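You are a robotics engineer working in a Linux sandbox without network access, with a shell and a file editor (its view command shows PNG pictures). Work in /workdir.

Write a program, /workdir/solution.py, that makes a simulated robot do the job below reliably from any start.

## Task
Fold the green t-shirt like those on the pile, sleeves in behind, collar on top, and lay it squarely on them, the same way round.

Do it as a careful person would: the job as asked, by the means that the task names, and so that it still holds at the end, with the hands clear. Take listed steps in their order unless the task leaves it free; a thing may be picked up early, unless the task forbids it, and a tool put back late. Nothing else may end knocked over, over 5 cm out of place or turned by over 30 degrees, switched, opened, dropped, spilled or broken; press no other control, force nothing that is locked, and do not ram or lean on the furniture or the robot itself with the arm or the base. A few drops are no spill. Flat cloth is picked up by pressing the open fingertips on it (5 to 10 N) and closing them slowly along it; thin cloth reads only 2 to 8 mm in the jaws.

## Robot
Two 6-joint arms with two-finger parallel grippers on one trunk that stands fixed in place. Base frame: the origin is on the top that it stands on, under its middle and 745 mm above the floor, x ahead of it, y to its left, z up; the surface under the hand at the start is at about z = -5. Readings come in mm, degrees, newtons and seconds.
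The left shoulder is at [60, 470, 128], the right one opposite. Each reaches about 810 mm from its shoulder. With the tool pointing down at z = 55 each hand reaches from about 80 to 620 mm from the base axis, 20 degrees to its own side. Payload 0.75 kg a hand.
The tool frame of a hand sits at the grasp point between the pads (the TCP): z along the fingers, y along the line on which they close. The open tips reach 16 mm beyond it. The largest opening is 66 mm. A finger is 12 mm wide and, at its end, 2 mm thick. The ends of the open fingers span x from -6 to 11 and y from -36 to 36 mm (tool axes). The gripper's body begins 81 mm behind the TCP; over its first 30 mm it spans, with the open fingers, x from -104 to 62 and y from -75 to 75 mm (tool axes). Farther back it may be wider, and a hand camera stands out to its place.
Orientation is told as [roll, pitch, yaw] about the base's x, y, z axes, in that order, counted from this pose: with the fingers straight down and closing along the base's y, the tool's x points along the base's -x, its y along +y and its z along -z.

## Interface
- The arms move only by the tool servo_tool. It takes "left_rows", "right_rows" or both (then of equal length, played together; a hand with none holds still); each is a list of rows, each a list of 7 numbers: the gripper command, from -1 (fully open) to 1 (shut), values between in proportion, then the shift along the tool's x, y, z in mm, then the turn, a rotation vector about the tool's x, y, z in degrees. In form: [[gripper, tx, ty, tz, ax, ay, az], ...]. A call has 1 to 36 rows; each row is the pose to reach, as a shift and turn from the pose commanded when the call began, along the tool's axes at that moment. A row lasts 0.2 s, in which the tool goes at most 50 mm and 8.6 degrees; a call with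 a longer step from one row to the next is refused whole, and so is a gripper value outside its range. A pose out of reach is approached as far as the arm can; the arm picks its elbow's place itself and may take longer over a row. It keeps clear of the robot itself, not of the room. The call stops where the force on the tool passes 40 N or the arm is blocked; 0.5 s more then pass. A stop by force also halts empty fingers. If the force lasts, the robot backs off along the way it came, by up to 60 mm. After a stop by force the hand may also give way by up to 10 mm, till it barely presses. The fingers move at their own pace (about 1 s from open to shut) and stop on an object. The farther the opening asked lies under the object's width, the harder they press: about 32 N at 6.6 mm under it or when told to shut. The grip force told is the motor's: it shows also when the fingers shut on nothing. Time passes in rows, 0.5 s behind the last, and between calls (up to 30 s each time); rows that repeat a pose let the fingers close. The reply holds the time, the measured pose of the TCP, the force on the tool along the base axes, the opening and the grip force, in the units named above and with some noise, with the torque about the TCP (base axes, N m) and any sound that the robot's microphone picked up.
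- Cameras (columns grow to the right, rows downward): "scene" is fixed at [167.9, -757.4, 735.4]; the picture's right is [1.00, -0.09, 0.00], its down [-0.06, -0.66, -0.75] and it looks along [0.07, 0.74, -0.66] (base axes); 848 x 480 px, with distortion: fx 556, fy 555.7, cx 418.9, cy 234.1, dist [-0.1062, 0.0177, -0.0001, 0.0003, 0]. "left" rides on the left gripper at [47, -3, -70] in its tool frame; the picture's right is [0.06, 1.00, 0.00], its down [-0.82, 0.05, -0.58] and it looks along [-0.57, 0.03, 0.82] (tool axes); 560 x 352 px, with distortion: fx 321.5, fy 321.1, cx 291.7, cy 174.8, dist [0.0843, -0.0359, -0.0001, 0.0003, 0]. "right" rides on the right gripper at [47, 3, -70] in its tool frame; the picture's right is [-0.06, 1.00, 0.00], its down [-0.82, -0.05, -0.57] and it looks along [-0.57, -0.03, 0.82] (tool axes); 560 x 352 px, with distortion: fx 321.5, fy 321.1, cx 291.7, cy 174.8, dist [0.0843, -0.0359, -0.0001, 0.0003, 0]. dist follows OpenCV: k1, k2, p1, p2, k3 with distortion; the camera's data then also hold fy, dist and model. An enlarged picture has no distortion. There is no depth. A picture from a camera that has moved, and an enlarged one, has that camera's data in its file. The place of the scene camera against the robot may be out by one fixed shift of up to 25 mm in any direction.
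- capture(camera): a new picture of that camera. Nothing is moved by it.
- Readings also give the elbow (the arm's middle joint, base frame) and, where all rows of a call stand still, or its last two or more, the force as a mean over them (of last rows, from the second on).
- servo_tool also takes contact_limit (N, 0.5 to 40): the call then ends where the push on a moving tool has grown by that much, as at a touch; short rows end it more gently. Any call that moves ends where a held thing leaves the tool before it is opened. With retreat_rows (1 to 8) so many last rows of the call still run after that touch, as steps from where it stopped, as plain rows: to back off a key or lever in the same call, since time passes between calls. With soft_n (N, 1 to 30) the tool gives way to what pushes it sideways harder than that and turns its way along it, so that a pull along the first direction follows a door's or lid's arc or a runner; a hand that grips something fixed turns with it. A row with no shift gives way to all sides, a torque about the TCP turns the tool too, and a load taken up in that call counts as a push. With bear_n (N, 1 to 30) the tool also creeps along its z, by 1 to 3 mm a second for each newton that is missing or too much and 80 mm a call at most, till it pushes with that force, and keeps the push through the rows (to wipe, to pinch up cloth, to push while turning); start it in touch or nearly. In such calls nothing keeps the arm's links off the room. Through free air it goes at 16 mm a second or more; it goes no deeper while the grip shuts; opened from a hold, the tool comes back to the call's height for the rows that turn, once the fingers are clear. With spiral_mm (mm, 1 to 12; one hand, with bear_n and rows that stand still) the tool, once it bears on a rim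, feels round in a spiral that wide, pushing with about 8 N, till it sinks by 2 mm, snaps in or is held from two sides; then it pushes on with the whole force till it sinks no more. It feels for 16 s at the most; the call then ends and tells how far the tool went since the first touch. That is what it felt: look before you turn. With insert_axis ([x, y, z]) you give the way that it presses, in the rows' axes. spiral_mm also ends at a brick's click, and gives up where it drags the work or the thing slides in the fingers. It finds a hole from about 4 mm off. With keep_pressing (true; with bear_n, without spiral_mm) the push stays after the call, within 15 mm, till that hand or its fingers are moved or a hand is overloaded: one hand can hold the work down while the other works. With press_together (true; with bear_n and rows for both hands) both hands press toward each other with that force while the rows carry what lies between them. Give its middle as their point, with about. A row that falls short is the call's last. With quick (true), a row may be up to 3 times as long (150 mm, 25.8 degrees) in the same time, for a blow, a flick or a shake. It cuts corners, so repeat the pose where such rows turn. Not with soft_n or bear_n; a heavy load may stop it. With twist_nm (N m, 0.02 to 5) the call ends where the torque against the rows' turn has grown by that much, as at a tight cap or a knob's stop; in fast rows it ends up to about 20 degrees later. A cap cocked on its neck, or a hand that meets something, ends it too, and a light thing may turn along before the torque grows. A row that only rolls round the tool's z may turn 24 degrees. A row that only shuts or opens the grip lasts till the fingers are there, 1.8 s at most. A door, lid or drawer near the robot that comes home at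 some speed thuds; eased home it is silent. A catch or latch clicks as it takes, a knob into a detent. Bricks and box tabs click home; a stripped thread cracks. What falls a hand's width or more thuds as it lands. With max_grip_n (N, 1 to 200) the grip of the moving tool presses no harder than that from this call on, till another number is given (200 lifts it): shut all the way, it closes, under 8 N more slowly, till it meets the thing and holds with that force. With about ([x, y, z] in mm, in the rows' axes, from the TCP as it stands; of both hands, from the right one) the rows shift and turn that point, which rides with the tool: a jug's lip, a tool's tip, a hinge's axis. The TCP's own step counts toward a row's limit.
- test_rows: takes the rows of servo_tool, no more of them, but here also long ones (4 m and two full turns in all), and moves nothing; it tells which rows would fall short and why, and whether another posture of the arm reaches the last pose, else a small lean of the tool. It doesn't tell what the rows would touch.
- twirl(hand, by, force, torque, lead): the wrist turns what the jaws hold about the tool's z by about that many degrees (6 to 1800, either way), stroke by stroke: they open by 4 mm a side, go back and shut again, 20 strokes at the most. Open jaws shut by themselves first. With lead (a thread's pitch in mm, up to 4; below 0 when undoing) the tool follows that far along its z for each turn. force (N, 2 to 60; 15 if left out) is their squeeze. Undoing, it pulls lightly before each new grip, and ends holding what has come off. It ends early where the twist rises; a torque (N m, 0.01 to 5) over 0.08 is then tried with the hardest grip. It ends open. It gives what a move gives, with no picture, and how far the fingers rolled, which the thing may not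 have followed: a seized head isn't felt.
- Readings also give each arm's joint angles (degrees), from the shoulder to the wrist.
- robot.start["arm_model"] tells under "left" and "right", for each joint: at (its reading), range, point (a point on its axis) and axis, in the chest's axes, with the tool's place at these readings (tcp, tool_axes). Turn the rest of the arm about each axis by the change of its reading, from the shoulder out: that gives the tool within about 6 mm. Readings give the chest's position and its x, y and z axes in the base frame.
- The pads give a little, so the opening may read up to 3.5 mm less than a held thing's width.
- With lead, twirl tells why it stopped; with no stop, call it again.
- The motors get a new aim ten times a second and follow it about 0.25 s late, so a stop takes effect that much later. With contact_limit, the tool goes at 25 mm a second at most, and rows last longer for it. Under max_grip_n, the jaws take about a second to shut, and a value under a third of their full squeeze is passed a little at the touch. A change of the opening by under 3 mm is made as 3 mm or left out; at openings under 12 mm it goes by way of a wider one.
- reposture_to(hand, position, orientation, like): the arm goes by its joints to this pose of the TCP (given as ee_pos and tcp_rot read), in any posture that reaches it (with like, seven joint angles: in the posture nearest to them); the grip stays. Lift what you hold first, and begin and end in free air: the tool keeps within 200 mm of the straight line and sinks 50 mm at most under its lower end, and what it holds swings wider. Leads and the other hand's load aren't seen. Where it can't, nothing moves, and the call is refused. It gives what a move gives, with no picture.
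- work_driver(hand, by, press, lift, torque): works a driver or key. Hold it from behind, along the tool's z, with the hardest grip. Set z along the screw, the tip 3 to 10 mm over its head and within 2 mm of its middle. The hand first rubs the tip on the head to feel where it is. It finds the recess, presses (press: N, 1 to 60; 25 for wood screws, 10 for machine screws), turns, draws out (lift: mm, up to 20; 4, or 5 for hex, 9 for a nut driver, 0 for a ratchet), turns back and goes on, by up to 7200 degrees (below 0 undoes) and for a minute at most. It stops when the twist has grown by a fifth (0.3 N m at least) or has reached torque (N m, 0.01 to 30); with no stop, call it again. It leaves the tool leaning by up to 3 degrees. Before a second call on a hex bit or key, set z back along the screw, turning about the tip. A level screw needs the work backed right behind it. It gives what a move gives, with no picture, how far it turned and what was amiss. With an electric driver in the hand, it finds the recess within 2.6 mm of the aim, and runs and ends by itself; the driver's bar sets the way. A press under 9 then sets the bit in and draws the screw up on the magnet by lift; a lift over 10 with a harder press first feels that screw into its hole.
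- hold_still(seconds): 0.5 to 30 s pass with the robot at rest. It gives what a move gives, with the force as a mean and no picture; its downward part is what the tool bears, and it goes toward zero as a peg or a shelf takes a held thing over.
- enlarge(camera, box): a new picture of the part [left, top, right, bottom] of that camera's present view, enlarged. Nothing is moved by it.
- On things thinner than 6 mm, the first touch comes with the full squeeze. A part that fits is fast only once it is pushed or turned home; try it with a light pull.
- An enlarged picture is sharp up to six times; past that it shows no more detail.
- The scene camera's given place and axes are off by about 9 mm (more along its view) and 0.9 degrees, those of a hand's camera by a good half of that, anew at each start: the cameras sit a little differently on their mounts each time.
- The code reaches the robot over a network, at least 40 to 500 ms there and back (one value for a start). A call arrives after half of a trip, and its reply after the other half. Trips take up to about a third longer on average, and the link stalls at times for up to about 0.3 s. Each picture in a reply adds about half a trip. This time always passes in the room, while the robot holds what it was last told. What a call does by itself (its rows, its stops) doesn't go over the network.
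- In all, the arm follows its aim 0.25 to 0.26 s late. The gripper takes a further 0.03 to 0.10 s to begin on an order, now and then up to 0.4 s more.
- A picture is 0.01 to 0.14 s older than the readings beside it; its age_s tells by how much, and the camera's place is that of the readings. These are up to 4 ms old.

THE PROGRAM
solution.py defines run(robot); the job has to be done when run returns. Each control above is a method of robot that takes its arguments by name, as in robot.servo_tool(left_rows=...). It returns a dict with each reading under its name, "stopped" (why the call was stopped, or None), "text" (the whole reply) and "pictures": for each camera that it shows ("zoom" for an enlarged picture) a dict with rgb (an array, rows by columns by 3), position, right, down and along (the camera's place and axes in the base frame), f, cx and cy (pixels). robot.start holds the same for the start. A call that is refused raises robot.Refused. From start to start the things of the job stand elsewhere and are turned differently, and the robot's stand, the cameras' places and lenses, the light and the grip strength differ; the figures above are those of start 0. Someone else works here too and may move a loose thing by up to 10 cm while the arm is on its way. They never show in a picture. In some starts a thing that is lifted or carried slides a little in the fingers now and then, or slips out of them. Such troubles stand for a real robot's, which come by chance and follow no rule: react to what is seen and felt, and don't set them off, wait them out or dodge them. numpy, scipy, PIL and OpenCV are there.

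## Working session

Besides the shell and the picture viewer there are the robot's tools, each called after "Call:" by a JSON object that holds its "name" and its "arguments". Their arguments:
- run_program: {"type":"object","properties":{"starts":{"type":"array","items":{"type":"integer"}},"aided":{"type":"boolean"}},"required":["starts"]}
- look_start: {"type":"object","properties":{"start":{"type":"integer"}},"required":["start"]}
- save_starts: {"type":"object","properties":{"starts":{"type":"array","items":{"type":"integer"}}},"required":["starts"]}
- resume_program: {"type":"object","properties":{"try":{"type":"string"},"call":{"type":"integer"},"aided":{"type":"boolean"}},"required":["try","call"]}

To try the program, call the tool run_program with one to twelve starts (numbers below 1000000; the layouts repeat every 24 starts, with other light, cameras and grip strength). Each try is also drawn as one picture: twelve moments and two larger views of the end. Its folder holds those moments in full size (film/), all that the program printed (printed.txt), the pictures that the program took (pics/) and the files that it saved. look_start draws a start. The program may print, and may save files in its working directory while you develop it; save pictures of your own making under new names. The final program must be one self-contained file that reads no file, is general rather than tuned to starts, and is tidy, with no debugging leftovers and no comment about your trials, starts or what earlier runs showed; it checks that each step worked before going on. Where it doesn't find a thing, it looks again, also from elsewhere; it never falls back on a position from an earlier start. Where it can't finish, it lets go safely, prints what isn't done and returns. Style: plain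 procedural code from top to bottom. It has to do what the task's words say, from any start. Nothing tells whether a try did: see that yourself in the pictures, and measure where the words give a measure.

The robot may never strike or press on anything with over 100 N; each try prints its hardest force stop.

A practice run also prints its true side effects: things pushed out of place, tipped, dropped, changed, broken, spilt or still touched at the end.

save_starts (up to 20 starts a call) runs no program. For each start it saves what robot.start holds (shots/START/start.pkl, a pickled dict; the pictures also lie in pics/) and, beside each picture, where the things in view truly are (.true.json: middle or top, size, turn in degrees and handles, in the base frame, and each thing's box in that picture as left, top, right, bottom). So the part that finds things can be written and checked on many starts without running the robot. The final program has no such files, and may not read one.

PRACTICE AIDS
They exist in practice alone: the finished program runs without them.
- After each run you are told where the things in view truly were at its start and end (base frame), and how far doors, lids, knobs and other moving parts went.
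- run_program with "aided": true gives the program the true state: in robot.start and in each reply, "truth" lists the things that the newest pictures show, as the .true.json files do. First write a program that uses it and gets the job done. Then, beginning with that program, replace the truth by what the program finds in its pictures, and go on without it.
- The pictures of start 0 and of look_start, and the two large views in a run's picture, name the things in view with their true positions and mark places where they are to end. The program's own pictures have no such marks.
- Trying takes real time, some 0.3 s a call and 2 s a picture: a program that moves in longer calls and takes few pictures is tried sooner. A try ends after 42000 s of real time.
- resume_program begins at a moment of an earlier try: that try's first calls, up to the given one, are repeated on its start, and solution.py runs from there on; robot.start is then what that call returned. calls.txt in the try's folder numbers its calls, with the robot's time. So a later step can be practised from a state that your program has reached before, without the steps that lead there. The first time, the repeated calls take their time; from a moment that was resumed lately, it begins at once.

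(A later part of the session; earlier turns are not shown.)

```bash
cd /workdir && cat src/g_shirt.py src/h_spread.py
```

```text
# ---------------------------------------------------------------- seeing the shirt

BULK = 1.5e6  # the shirt's area times its thickness, however it is folded


def look_at(place, shift=(0, 0), height=500):
    """A list with a picture from over a place, by whichever hand gets there."""
    for hand in sorted(HANDS, key=lambda hand: norm(place - SHOULDER[hand][:2])):
        tuck(OTHER[hand])
        pictures = look_from(hand, above(place + shift, height), above(place), np.copysign(150, arm[hand]["q"][5]))
        if pictures:
            return pictures
    return []


def outline_of(mask):
    contours = cv2.findContours(mask.astype(np.uint8), cv2.RETR_EXTERNAL, cv2.CHAIN_APPROX_NONE)[0]
    return max(contours, key=len)[:, 0, ::-1] * CELL - EXTENT


def cloth_pixels(picture):
    """One where a picture shows green cloth or its print, zero elsewhere, and a half where it is too dark to tell."""
    green = ndimage.binary_fill_holes(greenness(picture["rgb"]) > 0.15)
    light = cv2.GaussianBlur(picture["rgb"][..., 0], (0, 0), 0.8)
    return np.maximum(green, 0.49 * (light < 0.25 * np.percentile(light, 90))).astype(np.float32)


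def from_above(pictures, height):
    """Cloth and colours on a level, each cell as it shows from most nearly overhead, and how often it shows."""
    total, weights, count = 0, 1e-12, 0
    for picture in pictures:
        if height not in picture:
            layers, shown = on_map(picture, np.dstack([np.uint8(255 * cloth_pixels(picture)), picture["rgb"]]), above(GRID, height))
            eye = camera_pose(picture)[0]
            picture[height] = layers, (shown / (1 + (norm(GRID - eye[:2]) / (0.2 * eye[2])) ** 2) ** 4).astype(np.float32)
        layers, weight = picture[height]
        total, weights, count = total + layers * weight[..., None], weights + weight, count + (weight > 0)
    layers = total / weights[..., None]
    return layers[..., 0] > 127, layers[..., 1:], count


def print_pose(printed, colours):
    """The middle of the three eggs on the shirt and the way to its collar, or None if they do not all show."""
    depth, eggs = cv2.GaussianBlur(distance_to(~printed), (0, 0), 2), []
    for _ in range(3):
        if depth.max() < 6:
            return None
        distance = norm(GRID - GRID.reshape(-1, 2)[depth.argmax()])
        egg = printed & (distance < 20)
        red, _, blue = colours[egg].mean(axis=0)
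        eggs.append((blue / red, *GRID[egg].mean(axis=0)))
        depth[distance < 28] = 0
    orange, white, blue = np.array(sorted(eggs))[:, 1:]
    if 60 < norm(blue - orange) < 100 and norm(orange + blue - 2 * white) < 22:
        return white, bearing(blue - orange) + 90
    return None


def shirt_in(pictures, height=4):
    """The shirt on the table as some pictures show it, or None, and how many of them show each cell."""
    cloth, colours, count = from_above(pictures, height)
    mask = without_specks(cloth & world["top"] & ~pile_cells(8), 3)
    mask = ndimage.binary_fill_holes(~without_specks(~largest_part(mask), 5))
    if mask.sum() * CELL ** 2 < 12000:
        return None, count
    inner = distance_to(~mask) > 6
    printed = inner & (colours[..., 0] > 1.45 * np.median(colours[inner, 0]))
    return {"mask": mask, "outline": outline_of(mask), "middle": GRID[mask].mean(axis=0), "outside": distance_to(mask),
            "area": mask.sum() * CELL ** 2, "print": GRID[printed], "eggs": print_pose(printed, colours), "light": colours[..., 1]}, count


def see_shirt(near):
    """Look at the shirt from several places, till all of its outline has shown twice. None if it is not on the table."""
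    pictures, target, shirt = [], near, None
    for k in range(9):
        pictures += look_at(target, 70 * heading(137 * k), 520 - 40 * (k % 3))
        if not pictures:
            continue
        shirt, count = shirt_in(pictures)
        missing = world["top"] & ((shirt["outside"] < 12) & (count < 2) if shirt else (norm(GRID) < 650) & (count == 0))
        if shirt and k >= 2 and missing.sum() * CELL ** 2 < 300 * (k - 1):
            break
        target = GRID[largest_part(missing)].mean(axis=0) if missing.any() else shirt["middle"] if shirt else near
    if shirt and shirt["area"] < 80000:
        shirt = shirt_in(pictures, round(BULK / shirt["area"] / 2))[0]
    if shirt: save_state("shirt", shirt=dict(shirt, pictures=pictures, outside=None, light=None))  #DBG
    return shirt


def see_pile(corners):
    """Pictures from over some corners of the pile, and the eggs of its uppermost print, or None."""
    pictures = [picture for corner in corners
                for picture in look_at(world["pile"][0], placed(0.42 * PILE_SIZE * corner, 0, world["pile"][1]), 400)]
    views = prints_near(pictures, placed((-EGGS_BELOW_MIDDLE, 0), *world["pile"]), 135)
    if len(views) < 2:
        return pictures, None
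    places = np.array([[back_project(picture, eggs, height) for picture, eggs in views] for height in range(130)])
    return pictures, places[places.std(axis=1).sum(axis=(1, 2)).argmin()].mean(axis=0)


def pile_is_bare():
    """Whether the pile's own print shows. If it does, note where the pile lies now."""
    for corners in ([(1, 1), (-1, -1)], [(-1, 1), (0, 0), (1, -1)]):
        eggs = see_pile(corners)[1]
        log("PILE", None if eggs is None else (eggs[:, 2].mean() - world["table"], eggs[:, :2].mean(axis=0) - placed((-EGGS_BELOW_MIDDLE, 0), *world["pile"])))  #DBG
        if eggs is not None and abs(eggs[0, 2] - world["table"] - EGG_HEIGHT) < 7:
            set_pile(eggs)
            return True
    return False


# ---------------------------------------------------------------- the shirt's pattern
# In the pattern x runs from the hem to the collar. A fold is (bearing, distance): what lies beyond that line is
# turned over. A lie is [x, y, angle] of the pattern on the table, followed by its folds.

HEM, ARMPIT, CUFF, SLEEVE_TIP, SEAM, NECK, COLLAR = HALF_PATTERN = np.array(
    [[0, 158], [243, 158], [234, 197], [315, 237], [378, 147], [411, 67], [426, 52]], float)
MIRROR = np.array([1, -1])
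PATTERN = np.vstack([HALF_PATTERN, [417, 0], HALF_PATTERN[::-1] * MIRROR])
BODY = PATTERN[np.abs(PATTERN[:, 1]) <= HEM[1]]
SHOULDERS = (NECK + SEAM) / 2 * np.array([(1, 1), MIRROR])
EGGS = np.array([263.0, 0.0])
PRINT = EGGS + ([[x, y] for x in (-15, 0, 15) for y in (-41, 0, 41)] + [[50, y] for y in (-55, -20, 20, 55)])
BEND = 14.0  # the length of cloth that a fold takes up
SIDE_FOLD = np.array([(16, 92), (388, 84)], float)  # the pinches for a side's fold
TOP_LENGTH = 228.0  # from the points of the collar to the last fold


def turned_over(points, fold):
    out = heading(fold[0])
    beyond = np.maximum(points @ out - fold[1], 0)[..., None]
    return points - (2 * beyond - np.minimum(beyond, BEND)) * out


def on_table(points, lie):
    """Where points of the pattern have got to."""
    for fold in lie[3:].reshape(-1, 2):
        points = turned_over(points, fold)
    return placed(points, lie[:2], lie[2])


def cut(polygon, beyond):
    """The part of a polygon in which a linear measure, given at its corners, is above zero."""
    corners = []
    for i in range(len(polygon)):
        if (beyond[i - 1] > 0) != (beyond[i] > 0):
            corners.append(polygon[i] + (polygon[i - 1] - polygon[i]) * beyond[i] / (beyond[i] - beyond[i - 1]))
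        if beyond[i] > 0:
            corners.append(polygon[i])
    return np.reshape(corners, (-1, 2))


def layers_of(lie, pattern=PATTERN):
    """The flat pieces between the folds, as polygons on the table."""
    layers = [pattern]
    for fold in lie[3:].reshape(-1, 2):
        pieces = [cut(layer, side * (layer @ heading(fold[0]) - fold[1] - bend))
                  for side, bend in ((-1, 0), (1, BEND)) for layer in layers]
        layers = [turned_over(piece, fold) for piece in pieces if len(piece)]
    return [placed(layer, lie[:2], lie[2]).astype(np.float32) for layer in layers]


def inside(polygon, points):
    return np.array([cv2.pointPolygonTest(polygon, point, True) for point in np.reshape(points, (-1, 2)).tolist()])


def rim_of(polygon, step):
    return np.vstack([np.linspace(a, b, int(norm(b - a) / step) + 1, endpoint=False)
                      for a, b in zip(polygon, np.roll(polygon, -1, axis=0))])


def refined(shirt, lie, sleeves=1.0):
    """The lie near a given one that fits the shirt's outline best, and by how much it misses on average.

    Cloth that is missing from the sleeves counts with the weight given.
    """
    outline, rim = shirt["outline"][::len(shirt["outline"]) // 90], rim_of(PATTERN, 35)
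    weights = np.where(np.abs(rim[:, 1]) > HEM[1], sleeves, 1.0)

    def misfit(x):
        whole, body = (np.max([inside(layer, outline) for layer in layers_of(x, part)], axis=0) for part in (PATTERN, BODY))
        beyond = ndimage.map_coordinates(shirt["outside"], (on_table(rim, x).T + EXTENT) / CELL, float, order=1)
        return np.r_[sleeves * whole + (1 - sleeves) * np.clip(0, body, whole), weights * beyond, 0.01 * (x - lie)]

    fit = least_squares(lambda x: misfit(lie + x - 1000), np.full(len(lie), 1000.0), diff_step=2e-4, loss="soft_l1",
                        f_scale=4, max_nfev=25, ftol=1e-3)
    return lie + fit.x - 1000, np.abs(fit.fun[:-len(lie)]).sum() / len(outline)


def profile(points, middle):
    """How far points reach from a middle in 72 directions."""
    return ((points - middle) @ np.array([heading(angle) for angle in range(0, 360, 5)]).T).max(axis=0)


def fit_one_fold(shirt):
    """The lie with one fold that explains the shirt's outline best, and by how much it misses."""
    def middle(points):
        moments = cv2.moments(cv2.convexHull(points.astype(np.float32)))
        return np.array([moments["m10"], moments["m01"]]) / moments["m00"]

    seen, guesses = profile(shirt["outline"], middle(shirt["outline"])), []
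    for angle, depth in itertools.product(range(0, 360, 10), range(0, 260, 25)):
        fold = [angle, (PATTERN @ heading(angle)).max() - depth]
        corners = np.vstack(layers_of(np.r_[0, 0, 0, fold]))
        own = profile(corners, middle(corners))
        errors = [norm(np.roll(own, k) - seen) for k in range(72)]
        turn = 5 * np.argmin(errors)
        guesses.append((min(errors), np.r_[placed(-middle(corners), middle(shirt["outline"]), turn), turn, fold]))
    tried = []
    for _, lie in sorted(guesses, key=lambda guess: guess[0]):
        if len(tried) < 14 and all(np.abs(wrap(lie[2:4] - other[2:4])).max() > 22 for other in tried):
            tried.append(lie)
    return min((refined(shirt, lie) for lie in tried), key=lambda fit: fit[1])


def recognise(shirt):
    """The lie, flat or with one fold, that explains the outline. None if there is none, or if the print tells it."""
    if shirt["area"] > 113000:
        if shirt["eggs"]:
            return None
        lie, miss = min((refined(shirt, np.r_[placed((-215, 0), shirt["middle"], turn), turn], 0.1)
                         for turn in range(0, 360, 45)), key=lambda fit: fit[1])
        log("FIT flat", lie, miss)  #DBG
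        if miss < 14:
            return lie
    if shirt["area"] > 78000:
        lie, miss = fit_one_fold(shirt)
        log("FIT", lie, miss)  #DBG
        if miss < 11:
            return lie
    return None


def corners_of(shirt):
    return cv2.approxPolyDP(cv2.convexHull(shirt["outline"].astype(np.float32)), 6, True)[:, 0].astype(float)


def find_hem(shirt):
    """The ends of the straight edge that looks most like the hem, or None."""
    found = []
    for ends in map(np.array, itertools.permutations(corners_of(shirt), 2)):
        length, edge = norm(ends[1] - ends[0]), np.linspace(*ends, 15)
        x, y = seen_from(shirt["outline"], edge[7], bearing(ends[1] - ends[0])).T
        bend = max(-y.min(), at(shirt["outside"], edge).max())
        if 235 < length < 335 and bend < 24:
            blunt = max(np.abs(x[y < 70]).max() - length / 2 - 10, 0)
            near_print = max(190 - np.median(norm(shirt["print"] - edge[7])), 0) if len(shirt["print"]) > 60 else 0
            found.append((abs(length - 305) / 2 + bend + blunt + near_print, ends))
    doubt, ends = min(found, key=lambda item: item[0], default=(np.inf, None))
    DBG["doubt"] = doubt  #DBG
    return ends if doubt < 50 else None


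def lies_face_up(shirt, lie):
    """Whether the front is uppermost in the part of the shirt that is not turned over."""
    spots = on_table(PRINT, lie)
    shows = np.array([(norm(shirt["print"] - spot) < 20).sum() > 12 for spot in spots])
    layers = layers_of(lie)
    if len(layers) == 1:
        return shows.mean() > 0.3
    light = np.log(shirt["light"] + 5).astype(np.float32)
    creases = cv2.dilate(cv2.morphologyEx(light, cv2.MORPH_BLACKHAT, np.ones((7, 7))), np.ones((11, 11)))
    turned = PRINT @ heading(lie[3]) > lie[4]
    scores = {}
    for top in (0, 1):
        rim = rim_of(layers[top], 8)
        rim = rim[inside(layers[1 - top], rim) > 20]
        open_to_view = (turned == top) | (inside(layers[top], spots) < 0)
        for up in (False, True):
            expected = open_to_view & (turned != up)
            scores[up, top] = (10 * np.median(at(creases, rim)) if len(rim) else 0) - (expected != shows).sum()
    log("face", scores)  #DBG
    return max(scores, key=scores.get)[0]


# ---------------------------------------------------------------- spreading the shirt out

def ease(hand, points, height=0):
    """Zero where a hand gets at ease, and ever less the more it has to stretch, draw in or squeeze past things."""
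    distance = norm(points - SHOULDER[hand][:2])
    room = np.min([norm(points) - 30 + height / 4]
                  + [at(grid, points) for grid, top in world["obstacles"].values() if top > height + 60], axis=0)
    return -np.maximum(0, np.max([distance - 590, 2 * (260 - distance), 1.5 * (85 - room)], axis=0)) ** 2 / 300


def ease_for_both(left, right):
    return ease("left", left) + ease("right", right) - 0.2 * np.maximum(0, 40 + right[..., 1] - left[..., 1])


def either_way(first, second):
    return [(first, second), (second, first)]


def sites(shape, reach, angles=range(0, 360, 10)):
    """Scores, places and angles at which a shape fits on the table and is in reach, the best first."""
    footprint = np.vstack([rim_of(shape, 60), rim_of((shape + shape.mean(axis=0)) / 2, 90)])
    room = np.minimum(depth_in(world["top"] & ~pile_cells(5)), 50)
    lattice = GRID[::10, ::10][world["top"][::10, ::10]]
    found = []
    for angle in angles:
        fit = at(room, lattice[:, None] + placed(footprint, 0, angle))
        score = fit.mean(axis=1) + 0.6 * fit.min(axis=1) + reach(lambda point: lattice + placed(point, 0, angle))
        found.append(np.c_[score, lattice, np.full(len(lattice), angle)])
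    found = np.vstack(found)
    for _ in range(50):
        score, *origin, angle = found[found[:, 0].argmax()]
        if score > -40:
            yield score, np.array(origin), angle
        found = found[(norm(found[:, 1:3] - origin) > 35) | (np.abs(wrap(found[:, 3] - angle)) > 15)]


def edge_grasp(shirt, point, inset=16, line=None):
    """A pinch just inside a point of the shirt's outline, along a line or else inward."""
    cloth = GRID[shirt["mask"]]
    inward = unit(cloth[norm(cloth - point) < 45].mean(axis=0) - point)
    return grasp_at(point + inset * inward, bearing(inward) if line is None else line, 90)


def corner_near(shirt, place, outward, within=45):
    """The point of the outline, near a place, that reaches farthest in a direction."""
    outline = shirt["outline"]
    distances = norm(outline - place)
    return outline[np.argmax(outline @ unit(outward) - 0.3 * distances - 5 * np.maximum(distances - within, 0))]


def hang_by_one(grasp):
    """A plan to lift the shirt by one place till it hangs free, and to trail it out on the table."""
    length = 500
    shape = np.array([(0, 20), (-420, 105), (-length, 90), (-length, -90), (-420, -105), (0, -20)])
    for hand in sorted(HANDS, key=lambda hand: norm(grasp["place"] - SHOULDER[hand][:2])):
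        if not pinch_poses(hand, grasp):
            continue
        for _, end, angle in sites(shape, lambda put: ease(hand, put((0, 0))) + ease(hand, put((-length, 0)))
                                   + ease(OTHER[hand], put((30 - length, 0)))):
            begin = placed((-length - 10, 0), end, angle)
            turn = wrap(angle - grasp["line"] + 180)
            stops = [(*grasp["place"], grasp["height"] + 60, 0), (*(0.6 * grasp["place"] + 0.4 * begin), 330, 0.4 * turn),
                     (*begin, length + 30, turn), (*(begin + end) / 2, length / 2 + 20, turn), (*end, 12, turn)]
            plan = plan_carry({hand: grasp}, {hand: stops}, (35, 80, 80, 50, 50), 3)
            if plan:
                return dict(plan, trail=angle, middle=(begin + end) / 2)
    return None


def trailing(depth, drag=30):
    """The ways (ahead, height) of two hands that lay out hanging cloth of some depth behind them."""
    return np.array([[(-depth - drag, depth + 25), (-(depth + drag) / 2, depth / 2 + 15), (0, 12)]] * 2)


def stops_on(way, end, angle, turn=0):
    return [(*(end + ahead * heading(angle)), height, turn) for ahead, height in way]


def lay_at(grasps, ends, turn, angle, ways, pace):
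    """A plan for the hands to lift cloth, turn it and follow their ways, which lead along a bearing to their ends."""
    places = np.array([grasp["place"] for grasp in grasps.values()])
    begins, top, middle = ends + ways[:, 0, :1] * heading(angle), ways[0, 0, 1] + 7, places.mean(axis=0)
    swung = [placed(places - middle, middle + share * (begins.mean(axis=0) - middle), share * turn) for share in (0.2, 0.6)]
    stops = {hand: [(*places[i], 60, 0), (*swung[0][i], 0.8 * top, 0.2 * turn), (*swung[1][i], top + 10, 0.6 * turn),
                    (*begins[i], top, turn)] + stops_on(ways[i], ends[i], angle, turn) for i, hand in enumerate(grasps)}
    return plan_carry(grasps, stops, [35, 1.5 * pace, 1.5 * pace, 1.2 * pace, 8] + [pace] * (len(ways[0]) - 1), 4)


def hang_by_two(grasps, width, shape, ways, later, sides=(1, -1), pace=50, twists=(60, 88)):
    """A plan to lift the shirt by two places, stretch it between them and lay it out on the table along two ways.

    The shape that it takes lies behind the grasps (x below zero), which end at y = +-width / 2. Later lists choices
    of places, given likewise, for the hands' next pinch; one should come to lie in reach. A side of -1 mirrors it all.
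    The twists are what the hands should keep below, and what they must.
    """
    options = []
    for hands, side in itertools.product((HANDS, HANDS[::-1]), sides):
        ends = np.array([(0, side * width / 2), (0, -side * width / 2)])

        def reach(put):
            now = sum(ease(hand, put(end)) + ease(hand, put(end + (way[:, 0].min(), 0)), way[0, 1])
                      for hand, end, way in zip(hands, ends, ways))
            return now + 2 * np.max([ease_for_both(*map(put, np.multiply(pair, (1, side)))) for pair in later], axis=0)

        if all(pinch_poses(hand, grasp) for hand, grasp in zip(hands, grasps)):
            across = bearing(grasps[0]["place"] - grasps[1]["place"]) - 90 * side
            options += [(score, origin, angle, wrap(angle - across), hands, ends)
                        for score, origin, angle in sites(shape * [1, side], reach, across + np.arange(-130, 131, 10))]
    found = []
    for score, origin, angle, turn, hands, ends in sorted(options, key=lambda option: DICE.uniform(0, 4) - option[0])[:60]:
        plan = lay_at(dict(zip(hands, grasps)), placed(ends, origin, angle), turn, angle, ways, pace)
        if plan and plan["twist"] < twists[1]:
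            found.append(dict(plan, middle=origin + shape[:, 0].mean() * heading(angle), score=score - max(plan["twist"] - twists[0], 0)))
            if plan["twist"] < twists[0]:
                break
    return max(found, key=lambda plan: plan["score"], default=None)


def stretch_out(shirt, trail):
    """A plan for a shirt that has been trailed out along a bearing: take it by both ends, or else by the far one."""
    outline = shirt["outline"]
    held = outline[np.argmax(outline @ heading(trail))]
    far = outline[np.argmax(norm(outline - held))]
    log("LENGTH", norm(far - held))  #DBG
    grasps = [edge_grasp(shirt, end) for end in (held, far)]
    width = norm(grasps[0]["place"] - grasps[1]["place"])
    shape = np.array([(0, width / 2), (-290, width / 4), (-290, -width / 4), (0, -width / 2)])
    return (width > 410 and hang_by_two(grasps, width, shape, trailing(280), either_way((-200, 100), (-200, -100)))
            or hang_by_one(edge_grasp(shirt, far)))


def lay_flat(grasps, pair, side, spare):
    """A plan to lay the shirt flat by grasps at two points of its pattern, named clockwise. Side -1 turns it over."""
    def local(points):
        return seen_from(points, pair.mean(axis=0), bearing(pair[0] - pair[1]) - 90)

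    shape = local(BODY if pair[0, 0] == pair[1, 0] else PATTERN)
    later = [choice for pinches in (SIDE_FOLD, SIDE_FOLD * MIRROR) for choice in either_way(*local(pinches))]
    return hang_by_two(grasps, norm(pair[0] - pair[1]) - spare, shape, trailing(-shape[:, 0].min() - 15), later, [side])


def lay_by(shirt, places, pair, side):
    """A plan to lay the shirt flat by two places on its outline, which are two given points of its pattern."""
    line, inset = bearing(places[0] - places[1]), 12 if pair[0, 0] > SEAM[0] else 16
    spare = 10 if pair[0, 0] > SEAM[0] else np.clip(norm(pair[0] - pair[1]) - norm(places[0] - places[1]), 28, 45)
    return lay_flat([edge_grasp(shirt, place, inset, line) for place in places], pair, side, spare)


def open_places(shirt, lie, pair):
    """Where two points of the pattern are on the shirt's outline, if both lie open there."""
    layers, places = layers_of(lie), on_table(pair, lie)
    for point, place in zip(pair, places):
        if sum(inside(layer, place)[0] > -12 for layer in layers) > 1 and abs(point @ heading(lie[3]) - lie[4]) > 50:
            return None
    if pair[0, 0] > SEAM[0]:
        found = np.array([corner_near(shirt, place, (0, 0)) for place in places])
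        neck_shows = at(shirt["outside"], on_table(np.array([NECK, NECK * MIRROR]), lie)).max() < 14
        return found if neck_shows and norm(found - places).max() < 22 else None
    found = np.array([corner_near(shirt, place, place - shirt["middle"]) for place in places])
    return found if norm(found - places).max() < 65 and abs(norm(found[0] - found[1]) - norm(places[0] - places[1])) < 75 else None


def lays_from(shirt, lie, side):
    """Plans to lay a shirt whose lie is known flat, the best first. Side -1 turns it over.

    Cloth that is turned over in the fingers leaves a flap beyond them, so pinches that are not turned count for more.
    """
    pairs = {"shoulders": (SHOULDERS, 80, 25), "hem": ((HEM * MIRROR, HEM), 65, 50),
             "left side": ((HEM, SLEEVE_TIP), 35, 0), "right side": ((SLEEVE_TIP * MIRROR, HEM * MIRROR), 35, 0),
             "collar": ((NECK, NECK * MIRROR), 10, -30)}
    plans = []
    for name, (pair, *merits) in pairs.items():
        places = open_places(shirt, lie, np.array(pair))
        plan = places is not None and lay_by(shirt, places, np.array(pair), side)
        if plan:
            turned = np.mean([(len(lie) > 3 and point @ heading(lie[3]) > lie[4]) != (side < 0) for point in pair])
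            merit = np.interp(turned, (0, 1), merits) - norm(places - on_table(np.array(pair), lie)).mean() / 2
            plans.append((DICE.uniform(0, 10) + merit + plan["score"], name, plan))
        if places is not None: log("OPTION", name, side, plan and np.array([turned, merit, plan["score"], plan["twist"]]))  #DBG
    return [item[1:] for item in sorted(plans, reverse=True)]


def lay_again(shirt, lie, side):
    """A plan to take a shirt with one fold by that fold's ends and lay it with its shoulders in reach. Side -1 turns it over."""
    x, y = seen_from(shirt["outline"], 0, lie[2] + lie[3]).T
    grasps = [edge_grasp(shirt, shirt["outline"][np.argmax(end * y + 1.5 * x)]) for end in (1, -1)]
    first, second = (grasp["place"] for grasp in grasps)
    shape, shoulders = (seen_from(points, (first + second) / 2, bearing(first - second) - 90)
                        for points in (corners_of(shirt), on_table(SHOULDERS, lie)))
    return norm(first - second) > 350 and hang_by_two(grasps, norm(first - second), shape, trailing(-shape[:, 0].min()),
                                                      either_way(*shoulders), [side])


def ways_to_flatten(shirt):
    """Named plans to lay the shirt flat, face up if that can be done, by places that its print, outline or hem tell."""
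    lie, hem = recognise(shirt), find_hem(shirt)
    if lie is not None:
        side = 1 if lies_face_up(shirt, lie) else -1
        lays = lays_from(shirt, lie, side)
        if len(lie) > 3 and open_places(shirt, lie, SHOULDERS) is not None:
            upward = side * np.sign(lie[4] - SHOULDERS.mean(axis=0) @ heading(lie[3]))
            if upward < 0 or "shoulders" not in dict(lays):
                yield "again", lay_again(shirt, lie, upward)
        yield from lays
    if shirt["eggs"]:
        yield from lays_from(shirt, np.r_[placed(-EGGS, *shirt["eggs"]), shirt["eggs"][1]], 1)
    if hem is not None:
        wide, printed = shirt["area"] > 90000, len(shirt["print"]) > 60
        for way in (1, -1) if not wide else (1,) if printed else (-1, 1):
            yield "edge", lay_by(shirt, hem[::-1], np.array([HEM * MIRROR, HEM]), way)
    if lie is not None and not (side > 0 and shirt["area"] > 95000):
        yield from lays_from(shirt, lie, -side)


def ways_to_shake_out(shirt, last):
    """Plans to hang the shirt from a place that sticks out, away from where two hands held it last."""
    held = [way[-1][:2] for way in last["poses"].values()] if len(last.get("poses", ())) == 2 else []

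    def merit(corner):
        return DICE.uniform(0, 15) + norm(corner - shirt["middle"]) + min([200] + [norm(corner - end) for end in held])

    for corner in sorted(corners_of(shirt), key=merit, reverse=True):
        yield hang_by_one(edge_grasp(shirt, corner))
```

```bash
cd /workdir && cat src/d_cam.py src/e_survey.py
```

```text
# ---------------------------------------------------------------- cameras

CELL, EXTENT = 2.0, 900.0
AXIS = np.arange(-EXTENT, EXTENT, CELL, dtype=np.float32)
GRID = np.stack(np.meshgrid(AXIS, AXIS, indexing="ij"), axis=-1)


def at(grid, points):
    """The values of a map of the table at some places."""
    index = np.clip(np.rint((np.asarray(points)[..., :2] + EXTENT) / CELL).astype(int), 0, len(AXIS) - 1)
    return grid[index[..., 0], index[..., 1]]


def distance_to(mask):
    return np.minimum(cv2.distanceTransform((~mask).astype(np.uint8), cv2.DIST_L2, 5), EXTENT) * CELL


def depth_in(mask):
    """How far each cell lies inside a mask; below zero outside it."""
    return distance_to(~mask) - distance_to(mask)


def without_specks(mask, radius):
    return distance_to(distance_to(~mask) > radius) <= radius


def largest_part(mask):
    labels, count = ndimage.label(mask)
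    return labels == np.bincount(labels.ravel())[1:].argmax() + 1 if count else mask


def placed(points, origin, angle):
    """Points of a flat shape that is turned by an angle and put at a place."""
    return np.asarray(points, float) @ rot_z(angle)[:2, :2].T + origin


def seen_from(points, origin, angle):
    """The reverse of placed."""
    return (np.asarray(points, float) - origin) @ rot_z(angle)[:2, :2]


def above(points, height=0.0):
    """Places on the map, raised to a height over the table."""
    points = np.asarray(points, float)[..., :2]
    z = np.broadcast_to(world["table"] + height, points.shape[:-1])
    return np.concatenate([points, z[..., None]], axis=-1)


def camera_axes(picture):
    return np.c_[picture["right"], picture["down"], picture["along"]]


def camera_pose(picture, fix=None):
    """Where the hand's camera truly was for a picture."""
    hand, q = picture["hand"], picture["joints"]
    fix = arm[hand]["fix"] if fix is None else fix
    read_tcp, read_axes = chain(q)[2:]
    tcp, axes = tool_pose(hand, q + fix[JOINTS], fix)
    change = axes @ read_axes.T
    place = tcp + change @ (picture["position"] - SHOULDER[hand] - read_tcp) + axes @ fix[LENS_SHIFT]
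    return place, change @ camera_axes(picture) @ rot_by(fix[LENS_TURN])


def project(picture, points, fix=None):
    """Pixels (column, row) at which points show; far outside the picture for those out of view."""
    fix = arm[picture["hand"]]["fix"] if fix is None else fix
    place, axes = camera_pose(picture, fix)
    local = (points - place) @ axes
    flat = local[..., :2] / np.maximum(local[..., 2:], 1.0)
    r2 = np.minimum((flat ** 2).sum(axis=-1, keepdims=True), 1.5)
    flat = flat * (1 + picture["dist"][0] * r2 + picture["dist"][1] * r2 ** 2) * (1 + fix[FOCUS])
    return flat * [picture["f"], picture["fy"]] + [picture["cx"], picture["cy"]]


def back_project(picture, pixels, height):
    """Where the rays through some pixels meet a level over the table."""
    lens = np.array([[picture["f"], 0, picture["cx"]], [0, picture["fy"], picture["cy"]], [0, 0, 1]])
    flat = cv2.undistortPoints(np.asarray(pixels, float)[None], lens, np.asarray(picture["dist"]))[:, 0]
    place, axes = camera_pose(picture)
    rays = np.c_[flat, np.ones(len(flat))] @ axes.T
    return place + rays * (world["table"] + height - place[2]) / rays[:, 2:]


def sample(image, pixels):
    return cv2.remap(image, pixels.astype(np.float32), None, cv2.INTER_LINEAR)


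def tinted(rgb, gains):
    return np.clip(rgb * gains, 0, 255).astype(np.uint8)


def balance_white(hand, pictures):
    """Take the colour cast out of a hand's pictures, these and all later ones. The table is their lightest part."""
    pixels = np.vstack([picture["rgb"][::4, ::4].reshape(-1, 3) for picture in pictures])
    pixels = pixels[pixels.max(axis=1) < 254]
    white = np.median(pixels[pixels[:, 2] >= np.percentile(pixels[:, 2], 85)], axis=0)
    arm[hand]["gains"] = arm[hand]["gains"] * white.mean() / white
    for picture in pictures:
        picture["rgb"] = tinted(picture["rgb"], white.mean() / white)


def take_picture(hand):
    picture = dict(link["robot"].capture(camera=hand)["pictures"][hand], hand=hand, joints=read_joints(hand))
    picture["rgb"] = tinted(picture["rgb"], arm[hand]["gains"])
    picture["robot"] = np.vstack([MAST_BALLS, arm_balls(hand, true_joints(hand))[2:11],
                                  arm_balls(OTHER[hand], true_joints(OTHER[hand]))[2:]])
    log_picture(picture)  #DBG
    return picture


def find_fingers(pictures):
    """The pixels that a hand's open fingers cover: those that stay dark in its pictures."""
    light = np.percentile([picture["rgb"].mean(axis=-1) for picture in pictures], 75, axis=0)
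    dark = ndimage.binary_opening(light < 0.55 * np.percentile(light, 85), iterations=2)
    labels, mask = ndimage.label(dark)[0], np.zeros(dark.shape, np.uint8)
    rows, columns = dark.shape
    for column in (3, columns - 4):
        finger = labels == np.bincount(labels[:, column], minlength=2)[1:].argmax() + 1
        outline = np.vstack([np.argwhere(finger)[:, ::-1], [column, rows]])
        cv2.fillPoly(mask, [cv2.convexHull(outline.astype(np.int32))], 1)
    return cv2.dilate(mask, np.ones((15, 15)))


def in_view(picture):
    """The pixels of a picture that no part of the robot covers."""
    if "free" not in picture:
        covered = arm[picture["hand"]]["fingers"].copy()
        place, axes = camera_pose(picture)
        for ball in picture["robot"]:
            ray = unit(ball[:3] - place)
            if ray @ axes[:, 2] > 0.4:
                across = unit(np.cross(ray, axes[:, 1]))
                rim = np.array([ball[:3] + ball[3] * rot_by(ray * angle) @ across for angle in range(0, 360, 30)])
                cv2.fillPoly(covered, [project(picture, rim).astype(np.int32)], 1)
        picture["free"] = 1 - covered
    return picture["free"]


def on_map(picture, image, points):
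    """An image that belongs to a picture as it shows at some points, and which of them are in view."""
    pixels = project(picture, points)
    return sample(image, pixels), sample(in_view(picture) * 255, pixels) == 255


def viewing_posture(hand, eye, target, roll=None):
    """A clear posture in which the camera looks at a target from a place, or from as near it as it gets."""
    offset, mount = arm[hand]["mount"]
    home = SHOULDER[hand] + np.r_[unit((target - SHOULDER[hand])[:2]) * 300, 250]
    for share in np.linspace(0, 0.8, 9):
        place = eye + (home - eye) * share
        along = unit(target - place)
        found = []
        for turn in range(0, 360, 15):
            right = unit(np.cross(np.r_[heading(turn), 0], along))
            axes = np.c_[right, np.cross(along, right), along] @ mount.T
            q = solve(hand, place - axes @ offset, axes)
            if q is not None and q[4] > 25 and abs(q[3]) < 100 and clearance(hand, q) > 30:
                cost = norm(q - arm[hand]["q"]) if roll is None else abs(q[5] - roll)
                found.append((cost, q))
        if found:
            return min(found, key=lambda item: item[0])[1]
    return None


def look_from(hand, eye, target, roll=None):
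    """A list with the picture from that place, or an empty one if the hand cannot get there."""
    q = viewing_posture(hand, eye, target, roll)
    return [take_picture(hand)] if q is not None and go_to(hand, q, rest=4) else []


def greenness(rgb):
    soft = cv2.GaussianBlur(rgb.astype(np.float32), (0, 0), 0.8) + 8
    return np.log(soft[..., 1] / np.maximum(soft[..., 0], soft[..., 2]))


def find_eggs(picture):
    """For each print in a picture, the pixels of its three eggs: orange, white and blue."""
    rgb = picture["rgb"]
    green = greenness(rgb)
    if (green > 0.12).sum() < 300:
        return []
    red = cv2.GaussianBlur(rgb[..., 0].astype(np.float32), (0, 0), 0.8)
    cloth = np.percentile(red[green > 0.12], 40)
    for contrast in (1.6, 1.4, 1.9):
        light = (red > cloth * contrast + 8).astype(np.uint8)
        _, labels, stats, middles = cv2.connectedComponentsWithStats(light)
        outside = cv2.dilate(light, np.ones((3, 3))) == 0
        ovals = []
        for i in np.flatnonzero((stats[:, 4] > 60) & (stats[:, 4] < 9000)):
            blob = labels == i
            ring = (cv2.dilate(blob.astype(np.uint8), np.ones((7, 7))) > 0) & outside
            ellipse = 4 * np.pi * np.sqrt(abs(np.linalg.det(np.cov(np.argwhere(blob).T))))
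            cut = blob[[0, -1]].any() or blob[:, [0, -1]].any()
            if not cut and ring.any() and (green[ring] > 0.05).mean() > 0.93 and stats[i, 4] > 0.975 * ellipse:
                colour = rgb[blob].mean(axis=0)
                ovals.append((colour[2] / colour[0], stats[i, 4], *middles[i]))
        prints = []
        for trio in map(np.array, itertools.combinations(sorted(ovals), 3)):
            tints, areas, eggs = trio[:, 0], trio[:, 1], trio[:, 2:]
            span = norm(eggs[0] - eggs[2])
            if (areas.min() > 0.5 * areas.max() and tints[2] > 1.15 * tints[0]
                    and norm(eggs[0] + eggs[2] - 2 * eggs[1]) < 0.25 * span and 1.4 < span / np.sqrt(np.median(areas)) < 3.6):
                prints.append(eggs)
        if prints:
            return prints
    return []


def prints_near(pictures, place, within):
    """Pairs of a picture and the eggs of a print that it shows near a place."""
    return [(picture, eggs) for picture in pictures for eggs in find_eggs(picture)
            if norm(back_project(picture, eggs, 45)[1, :2] - place[:2]) < within]


# ---------------------------------------------------------------- survey and calibration

EGG_HEIGHT = 35.5  # of the print on the pile, over the table
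EGGS_BELOW_MIDDLE = 63.0
PILE_SIZE = np.array([229.0, 189.0])
PILE_HEIGHT = 38.0


def wake_up(robot):
    link.update(robot=robot, reply=robot.start)
    world["obstacles"].update(walls=(distance_to(np.abs(GRID[..., 0]) > 460), 2000), things=(np.zeros(GRID.shape[:2]), 150))
    for hand in HANDS:
        picture = robot.start["pictures"][hand]
        tcp, axes = tool_pose(hand, read_joints(hand))
        arm[hand]["mount"] = axes.T @ (picture["position"] - tcp), axes.T @ camera_axes(picture)
        arm[hand].update(aim=chain(read_joints(hand))[2:], q=read_joints(hand), lead=np.zeros(6), unsure=True)
    for hand in HANDS:
        tuck(hand)


def look_around(shift):
    """Pictures of the table all round the robot's middle. A shift gives other views."""
    pictures = []
    for hand in HANDS:
        for swing in range(-20, 161, 30):
            out = heading(-SIDE[hand] * (swing - shift))
            foot = SHOULDER[hand][:2]
            reach = 330 if 60 < swing < 120 else 470
            pictures += look_from(hand, above(foot + 260 * out, 540 - 7 * shift), above(foot + reach * out), 160)
        tuck(hand)
        own = [picture for picture in pictures if picture["hand"] == hand]
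        if len(own) < 3:
            raise Trouble(f"the {hand} hand cannot look around")
        balance_white(hand, own)
        arm[hand]["fingers"] = find_fingers(own)
    return pictures


def calibrate(near):
    """Find the errors of both arms and their cameras from many views of the pile's print. Gives its eggs, or None."""
    views = []
    for hand in HANDS:
        toward, wanted = bearing(SHOULDER[hand] - near), len(views) + 10
        for k in range(60):
            swing, slant, distance, roll = (k * np.array([0.618, 0.414, 0.732, 0.11])) % 1
            eye = near + (260 + 220 * distance + 4 * k) * (rot_z(toward + 150 * swing - 75) @ rot_y(12 + 33 * slant))[:, 2]
            q = viewing_posture(hand, eye, near, 160 - 320 * roll)
            if q is not None:
                sight = np.c_[np.linspace(tool_pose(hand, q)[0], near, 20), np.full(20, 25)]
                if gap(sight, MAST_BALLS) > 0 and go_to(hand, q, rest=5):
                    views += prints_near([take_picture(hand)], near, 150)
            if len(views) >= wanted:
                break
        tuck(hand)
    return fit_arms(views) if len(views) > 5 else None


def fit_arms(views):
    size = len(SPREAD)

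    def misfit(x):
        fix = dict(zip(HANDS, x[:2 * size].reshape(2, size) * SPREAD))
        errors = [project(picture, x[2 * size:].reshape(3, 3), fix[picture["hand"]]) - eggs for picture, eggs in views]
        errors = np.ravel(errors) / 0.25
        return np.r_[errors / (1 + (errors / 3) ** 2) ** 0.25, x[:2 * size]]

    eggs = np.median([back_project(picture, eggs, EGG_HEIGHT) for picture, eggs in views], axis=0)
    fit = least_squares(misfit, np.r_[np.zeros(2 * size), eggs.ravel()], max_nfev=60)
    errors = np.abs(fit.fun[:-2 * size]).reshape(len(views), -1).mean(axis=1)
    log("calib", [p["hand"][0] for p, _ in views], errors, fit.x, fit.nfev)  #DBG
    if np.median(errors) > 2.5:
        return None
    for hand, fix in zip(HANDS, fit.x[:2 * size].reshape(2, size) * SPREAD):
        arm[hand]["q"] = arm[hand]["q"] + (fix - arm[hand]["fix"])[JOINTS]
        arm[hand]["fix"] = fix
    eggs = fit.x[2 * size:].reshape(3, 3)
    world["table"] = eggs[:, 2].mean() - EGG_HEIGHT
    return eggs


def set_pile(eggs):
    """Note where the pile lies, from the eggs of its print. Its angle is the way that the collar points."""
    angle = bearing(eggs[2] - eggs[0]) + 90
    world["pile"] = eggs[:, :2].mean(axis=0) + EGGS_BELOW_MIDDLE * heading(angle), angle
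    world["obstacles"]["pile"] = distance_to(pile_cells(0)), PILE_HEIGHT + 10


def over_pile(points, margin=0):
    return np.all(np.abs(seen_from(points, *world["pile"])) < PILE_SIZE / 2 + margin, axis=-1)


def pile_cells(margin):
    return over_pile(GRID, margin)


def long_edges(cells, brown, plain, slope):
    """The table's free edge, where the floor begins, and the edge opposite: outward direction and distances."""
    change = np.dstack(np.gradient(ndimage.gaussian_filter(brown.astype(float) - plain, 1.5)))
    border = ndimage.binary_dilation(brown, iterations=3) & ndimage.binary_dilation(plain, iterations=3)
    lines = []
    for out in map(heading, np.arange(0, 360, 0.5)):
        votes = np.bincount(np.maximum(cells[border] @ out / 4, 0).astype(int), change[border] @ out)[1:]
        lines += [(votes.max(), 4.0 * votes.argmax() + 4, out)] if len(votes) else []
    _, front, out = max(lines, key=lambda line: line[0])
    usable = ~ndimage.binary_dilation(brown, iterations=8) & np.isfinite(slope[..., 0])
    lines = []
    for back in map(heading, bearing(-out) + np.arange(-2, 2.1, 0.5)):
        band = (cells[usable] @ back / 4).astype(int)
        bands = np.arange(25, band.max())
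        steps = np.array(ndimage.median(-slope[usable] @ back, band, bands))
        steps *= np.minimum(np.bincount(np.maximum(band, 0))[bands] / 100, 1) ** 2
        first = np.argmax(steps > min(0.035, 0.6 * steps.max()))
        lines.append((steps[first:first + 5].max(), 4.0 * (bands[first] + steps[first:first + 5].argmax()), back))
    return [(front, out), max(lines, key=lambda line: line[0])[1:]]


def map_table(pictures):
    """Note where the table is bare, and where walls and other things stand."""
    cells = GRID[::2, ::2]
    colours, slopes = [], []
    for hand in HANDS:
        own = [picture for picture in pictures if picture["hand"] == hand]
        views = [on_map(picture, np.log(cv2.GaussianBlur(picture["rgb"].astype(np.float32), (0, 0), 2) + 5),
                        above(cells)) for picture in own]
        nearby = np.vstack([colour[shown & (norm(cells) < 330)] for colour, shown in views])
        white = np.median(nearby[nearby.sum(axis=1) > np.percentile(nearby.sum(axis=1), 70)], axis=0)
        for colour, shown in views:
            colours.append(np.ma.array(colour - white, mask=np.dstack([~shown] * 3)))
            slope = np.dstack(np.gradient(cv2.GaussianBlur(colour.mean(axis=-1), (0, 0), 1.5)))
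            slopes.append(np.ma.array(slope, mask=np.dstack([~ndimage.binary_erosion(shown, iterations=4)] * 2)))
    red, green, blue = np.ma.median(np.ma.stack(colours), axis=0).filled(np.nan).transpose(2, 0, 1)
    brown, leafy = red - blue > 0.13, green - red > 0.12
    bare = ~brown & ~leafy & (green > -0.95)
    top, walls = np.ones(GRID.shape[:2], bool), np.zeros(GRID.shape[:2], bool)
    edges = long_edges(cells, brown, bare, np.ma.stack(slopes).mean(axis=0).filled(np.nan))
    log("edges", edges, edges[0][0] + edges[1][0]); DBG["e"] = cells, brown, np.ma.stack(slopes).mean(axis=0).filled(np.nan), edges  #DBG
    for distance, out in edges:
        top &= GRID @ out < distance - 4
        if brown[(np.abs(cells @ out - distance - 70) < 50) & np.isfinite(red)].mean() < 0.6:
            walls |= GRID @ out > distance
    bare, cloth, shown = (np.kron(mask, np.ones((2, 2), bool)) for mask in (bare, leafy & (red < -0.7), np.isfinite(red)))
    feet = (norm(GRID) < 58) | ((np.abs(GRID[..., 0]) < 166) & (np.abs(np.abs(GRID[..., 1]) - 470) < 108))
    shirt = ndimage.binary_fill_holes(largest_part(cloth & top & (norm(GRID) < 650) & ~pile_cells(20)))
    known = distance_to(shirt | feet | pile_cells(10)) < 30
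    things = without_specks(top & shown & ~bare & ~known, 12)
    world["top"] = top & (shown | known) & ~feet & (distance_to(things) > 4)
    world["obstacles"].update(walls=(distance_to(walls), 2000), things=(np.maximum(distance_to(things) - 22, 0), 150))
    return shirt


def survey():
    """Find the pile, calibrate the arms on it and map the table. Gives a place at which to look for the shirt."""
    for shift in (0, 10, 20):
        pictures = look_around(shift)
        seen = [back_project(picture, eggs, EGG_HEIGHT)[1] for picture in pictures for eggs in find_eggs(picture)]
        eggs = calibrate(min(seen, key=lambda place: norm(seen - place).sum())) if seen else None
        if eggs is not None:
            set_pile(eggs)
            heap = map_table(pictures)
            return GRID[heap if heap.any() else world["top"]].mean(axis=0)
    raise Trouble("the pile of folded shirts is not to be seen")
```

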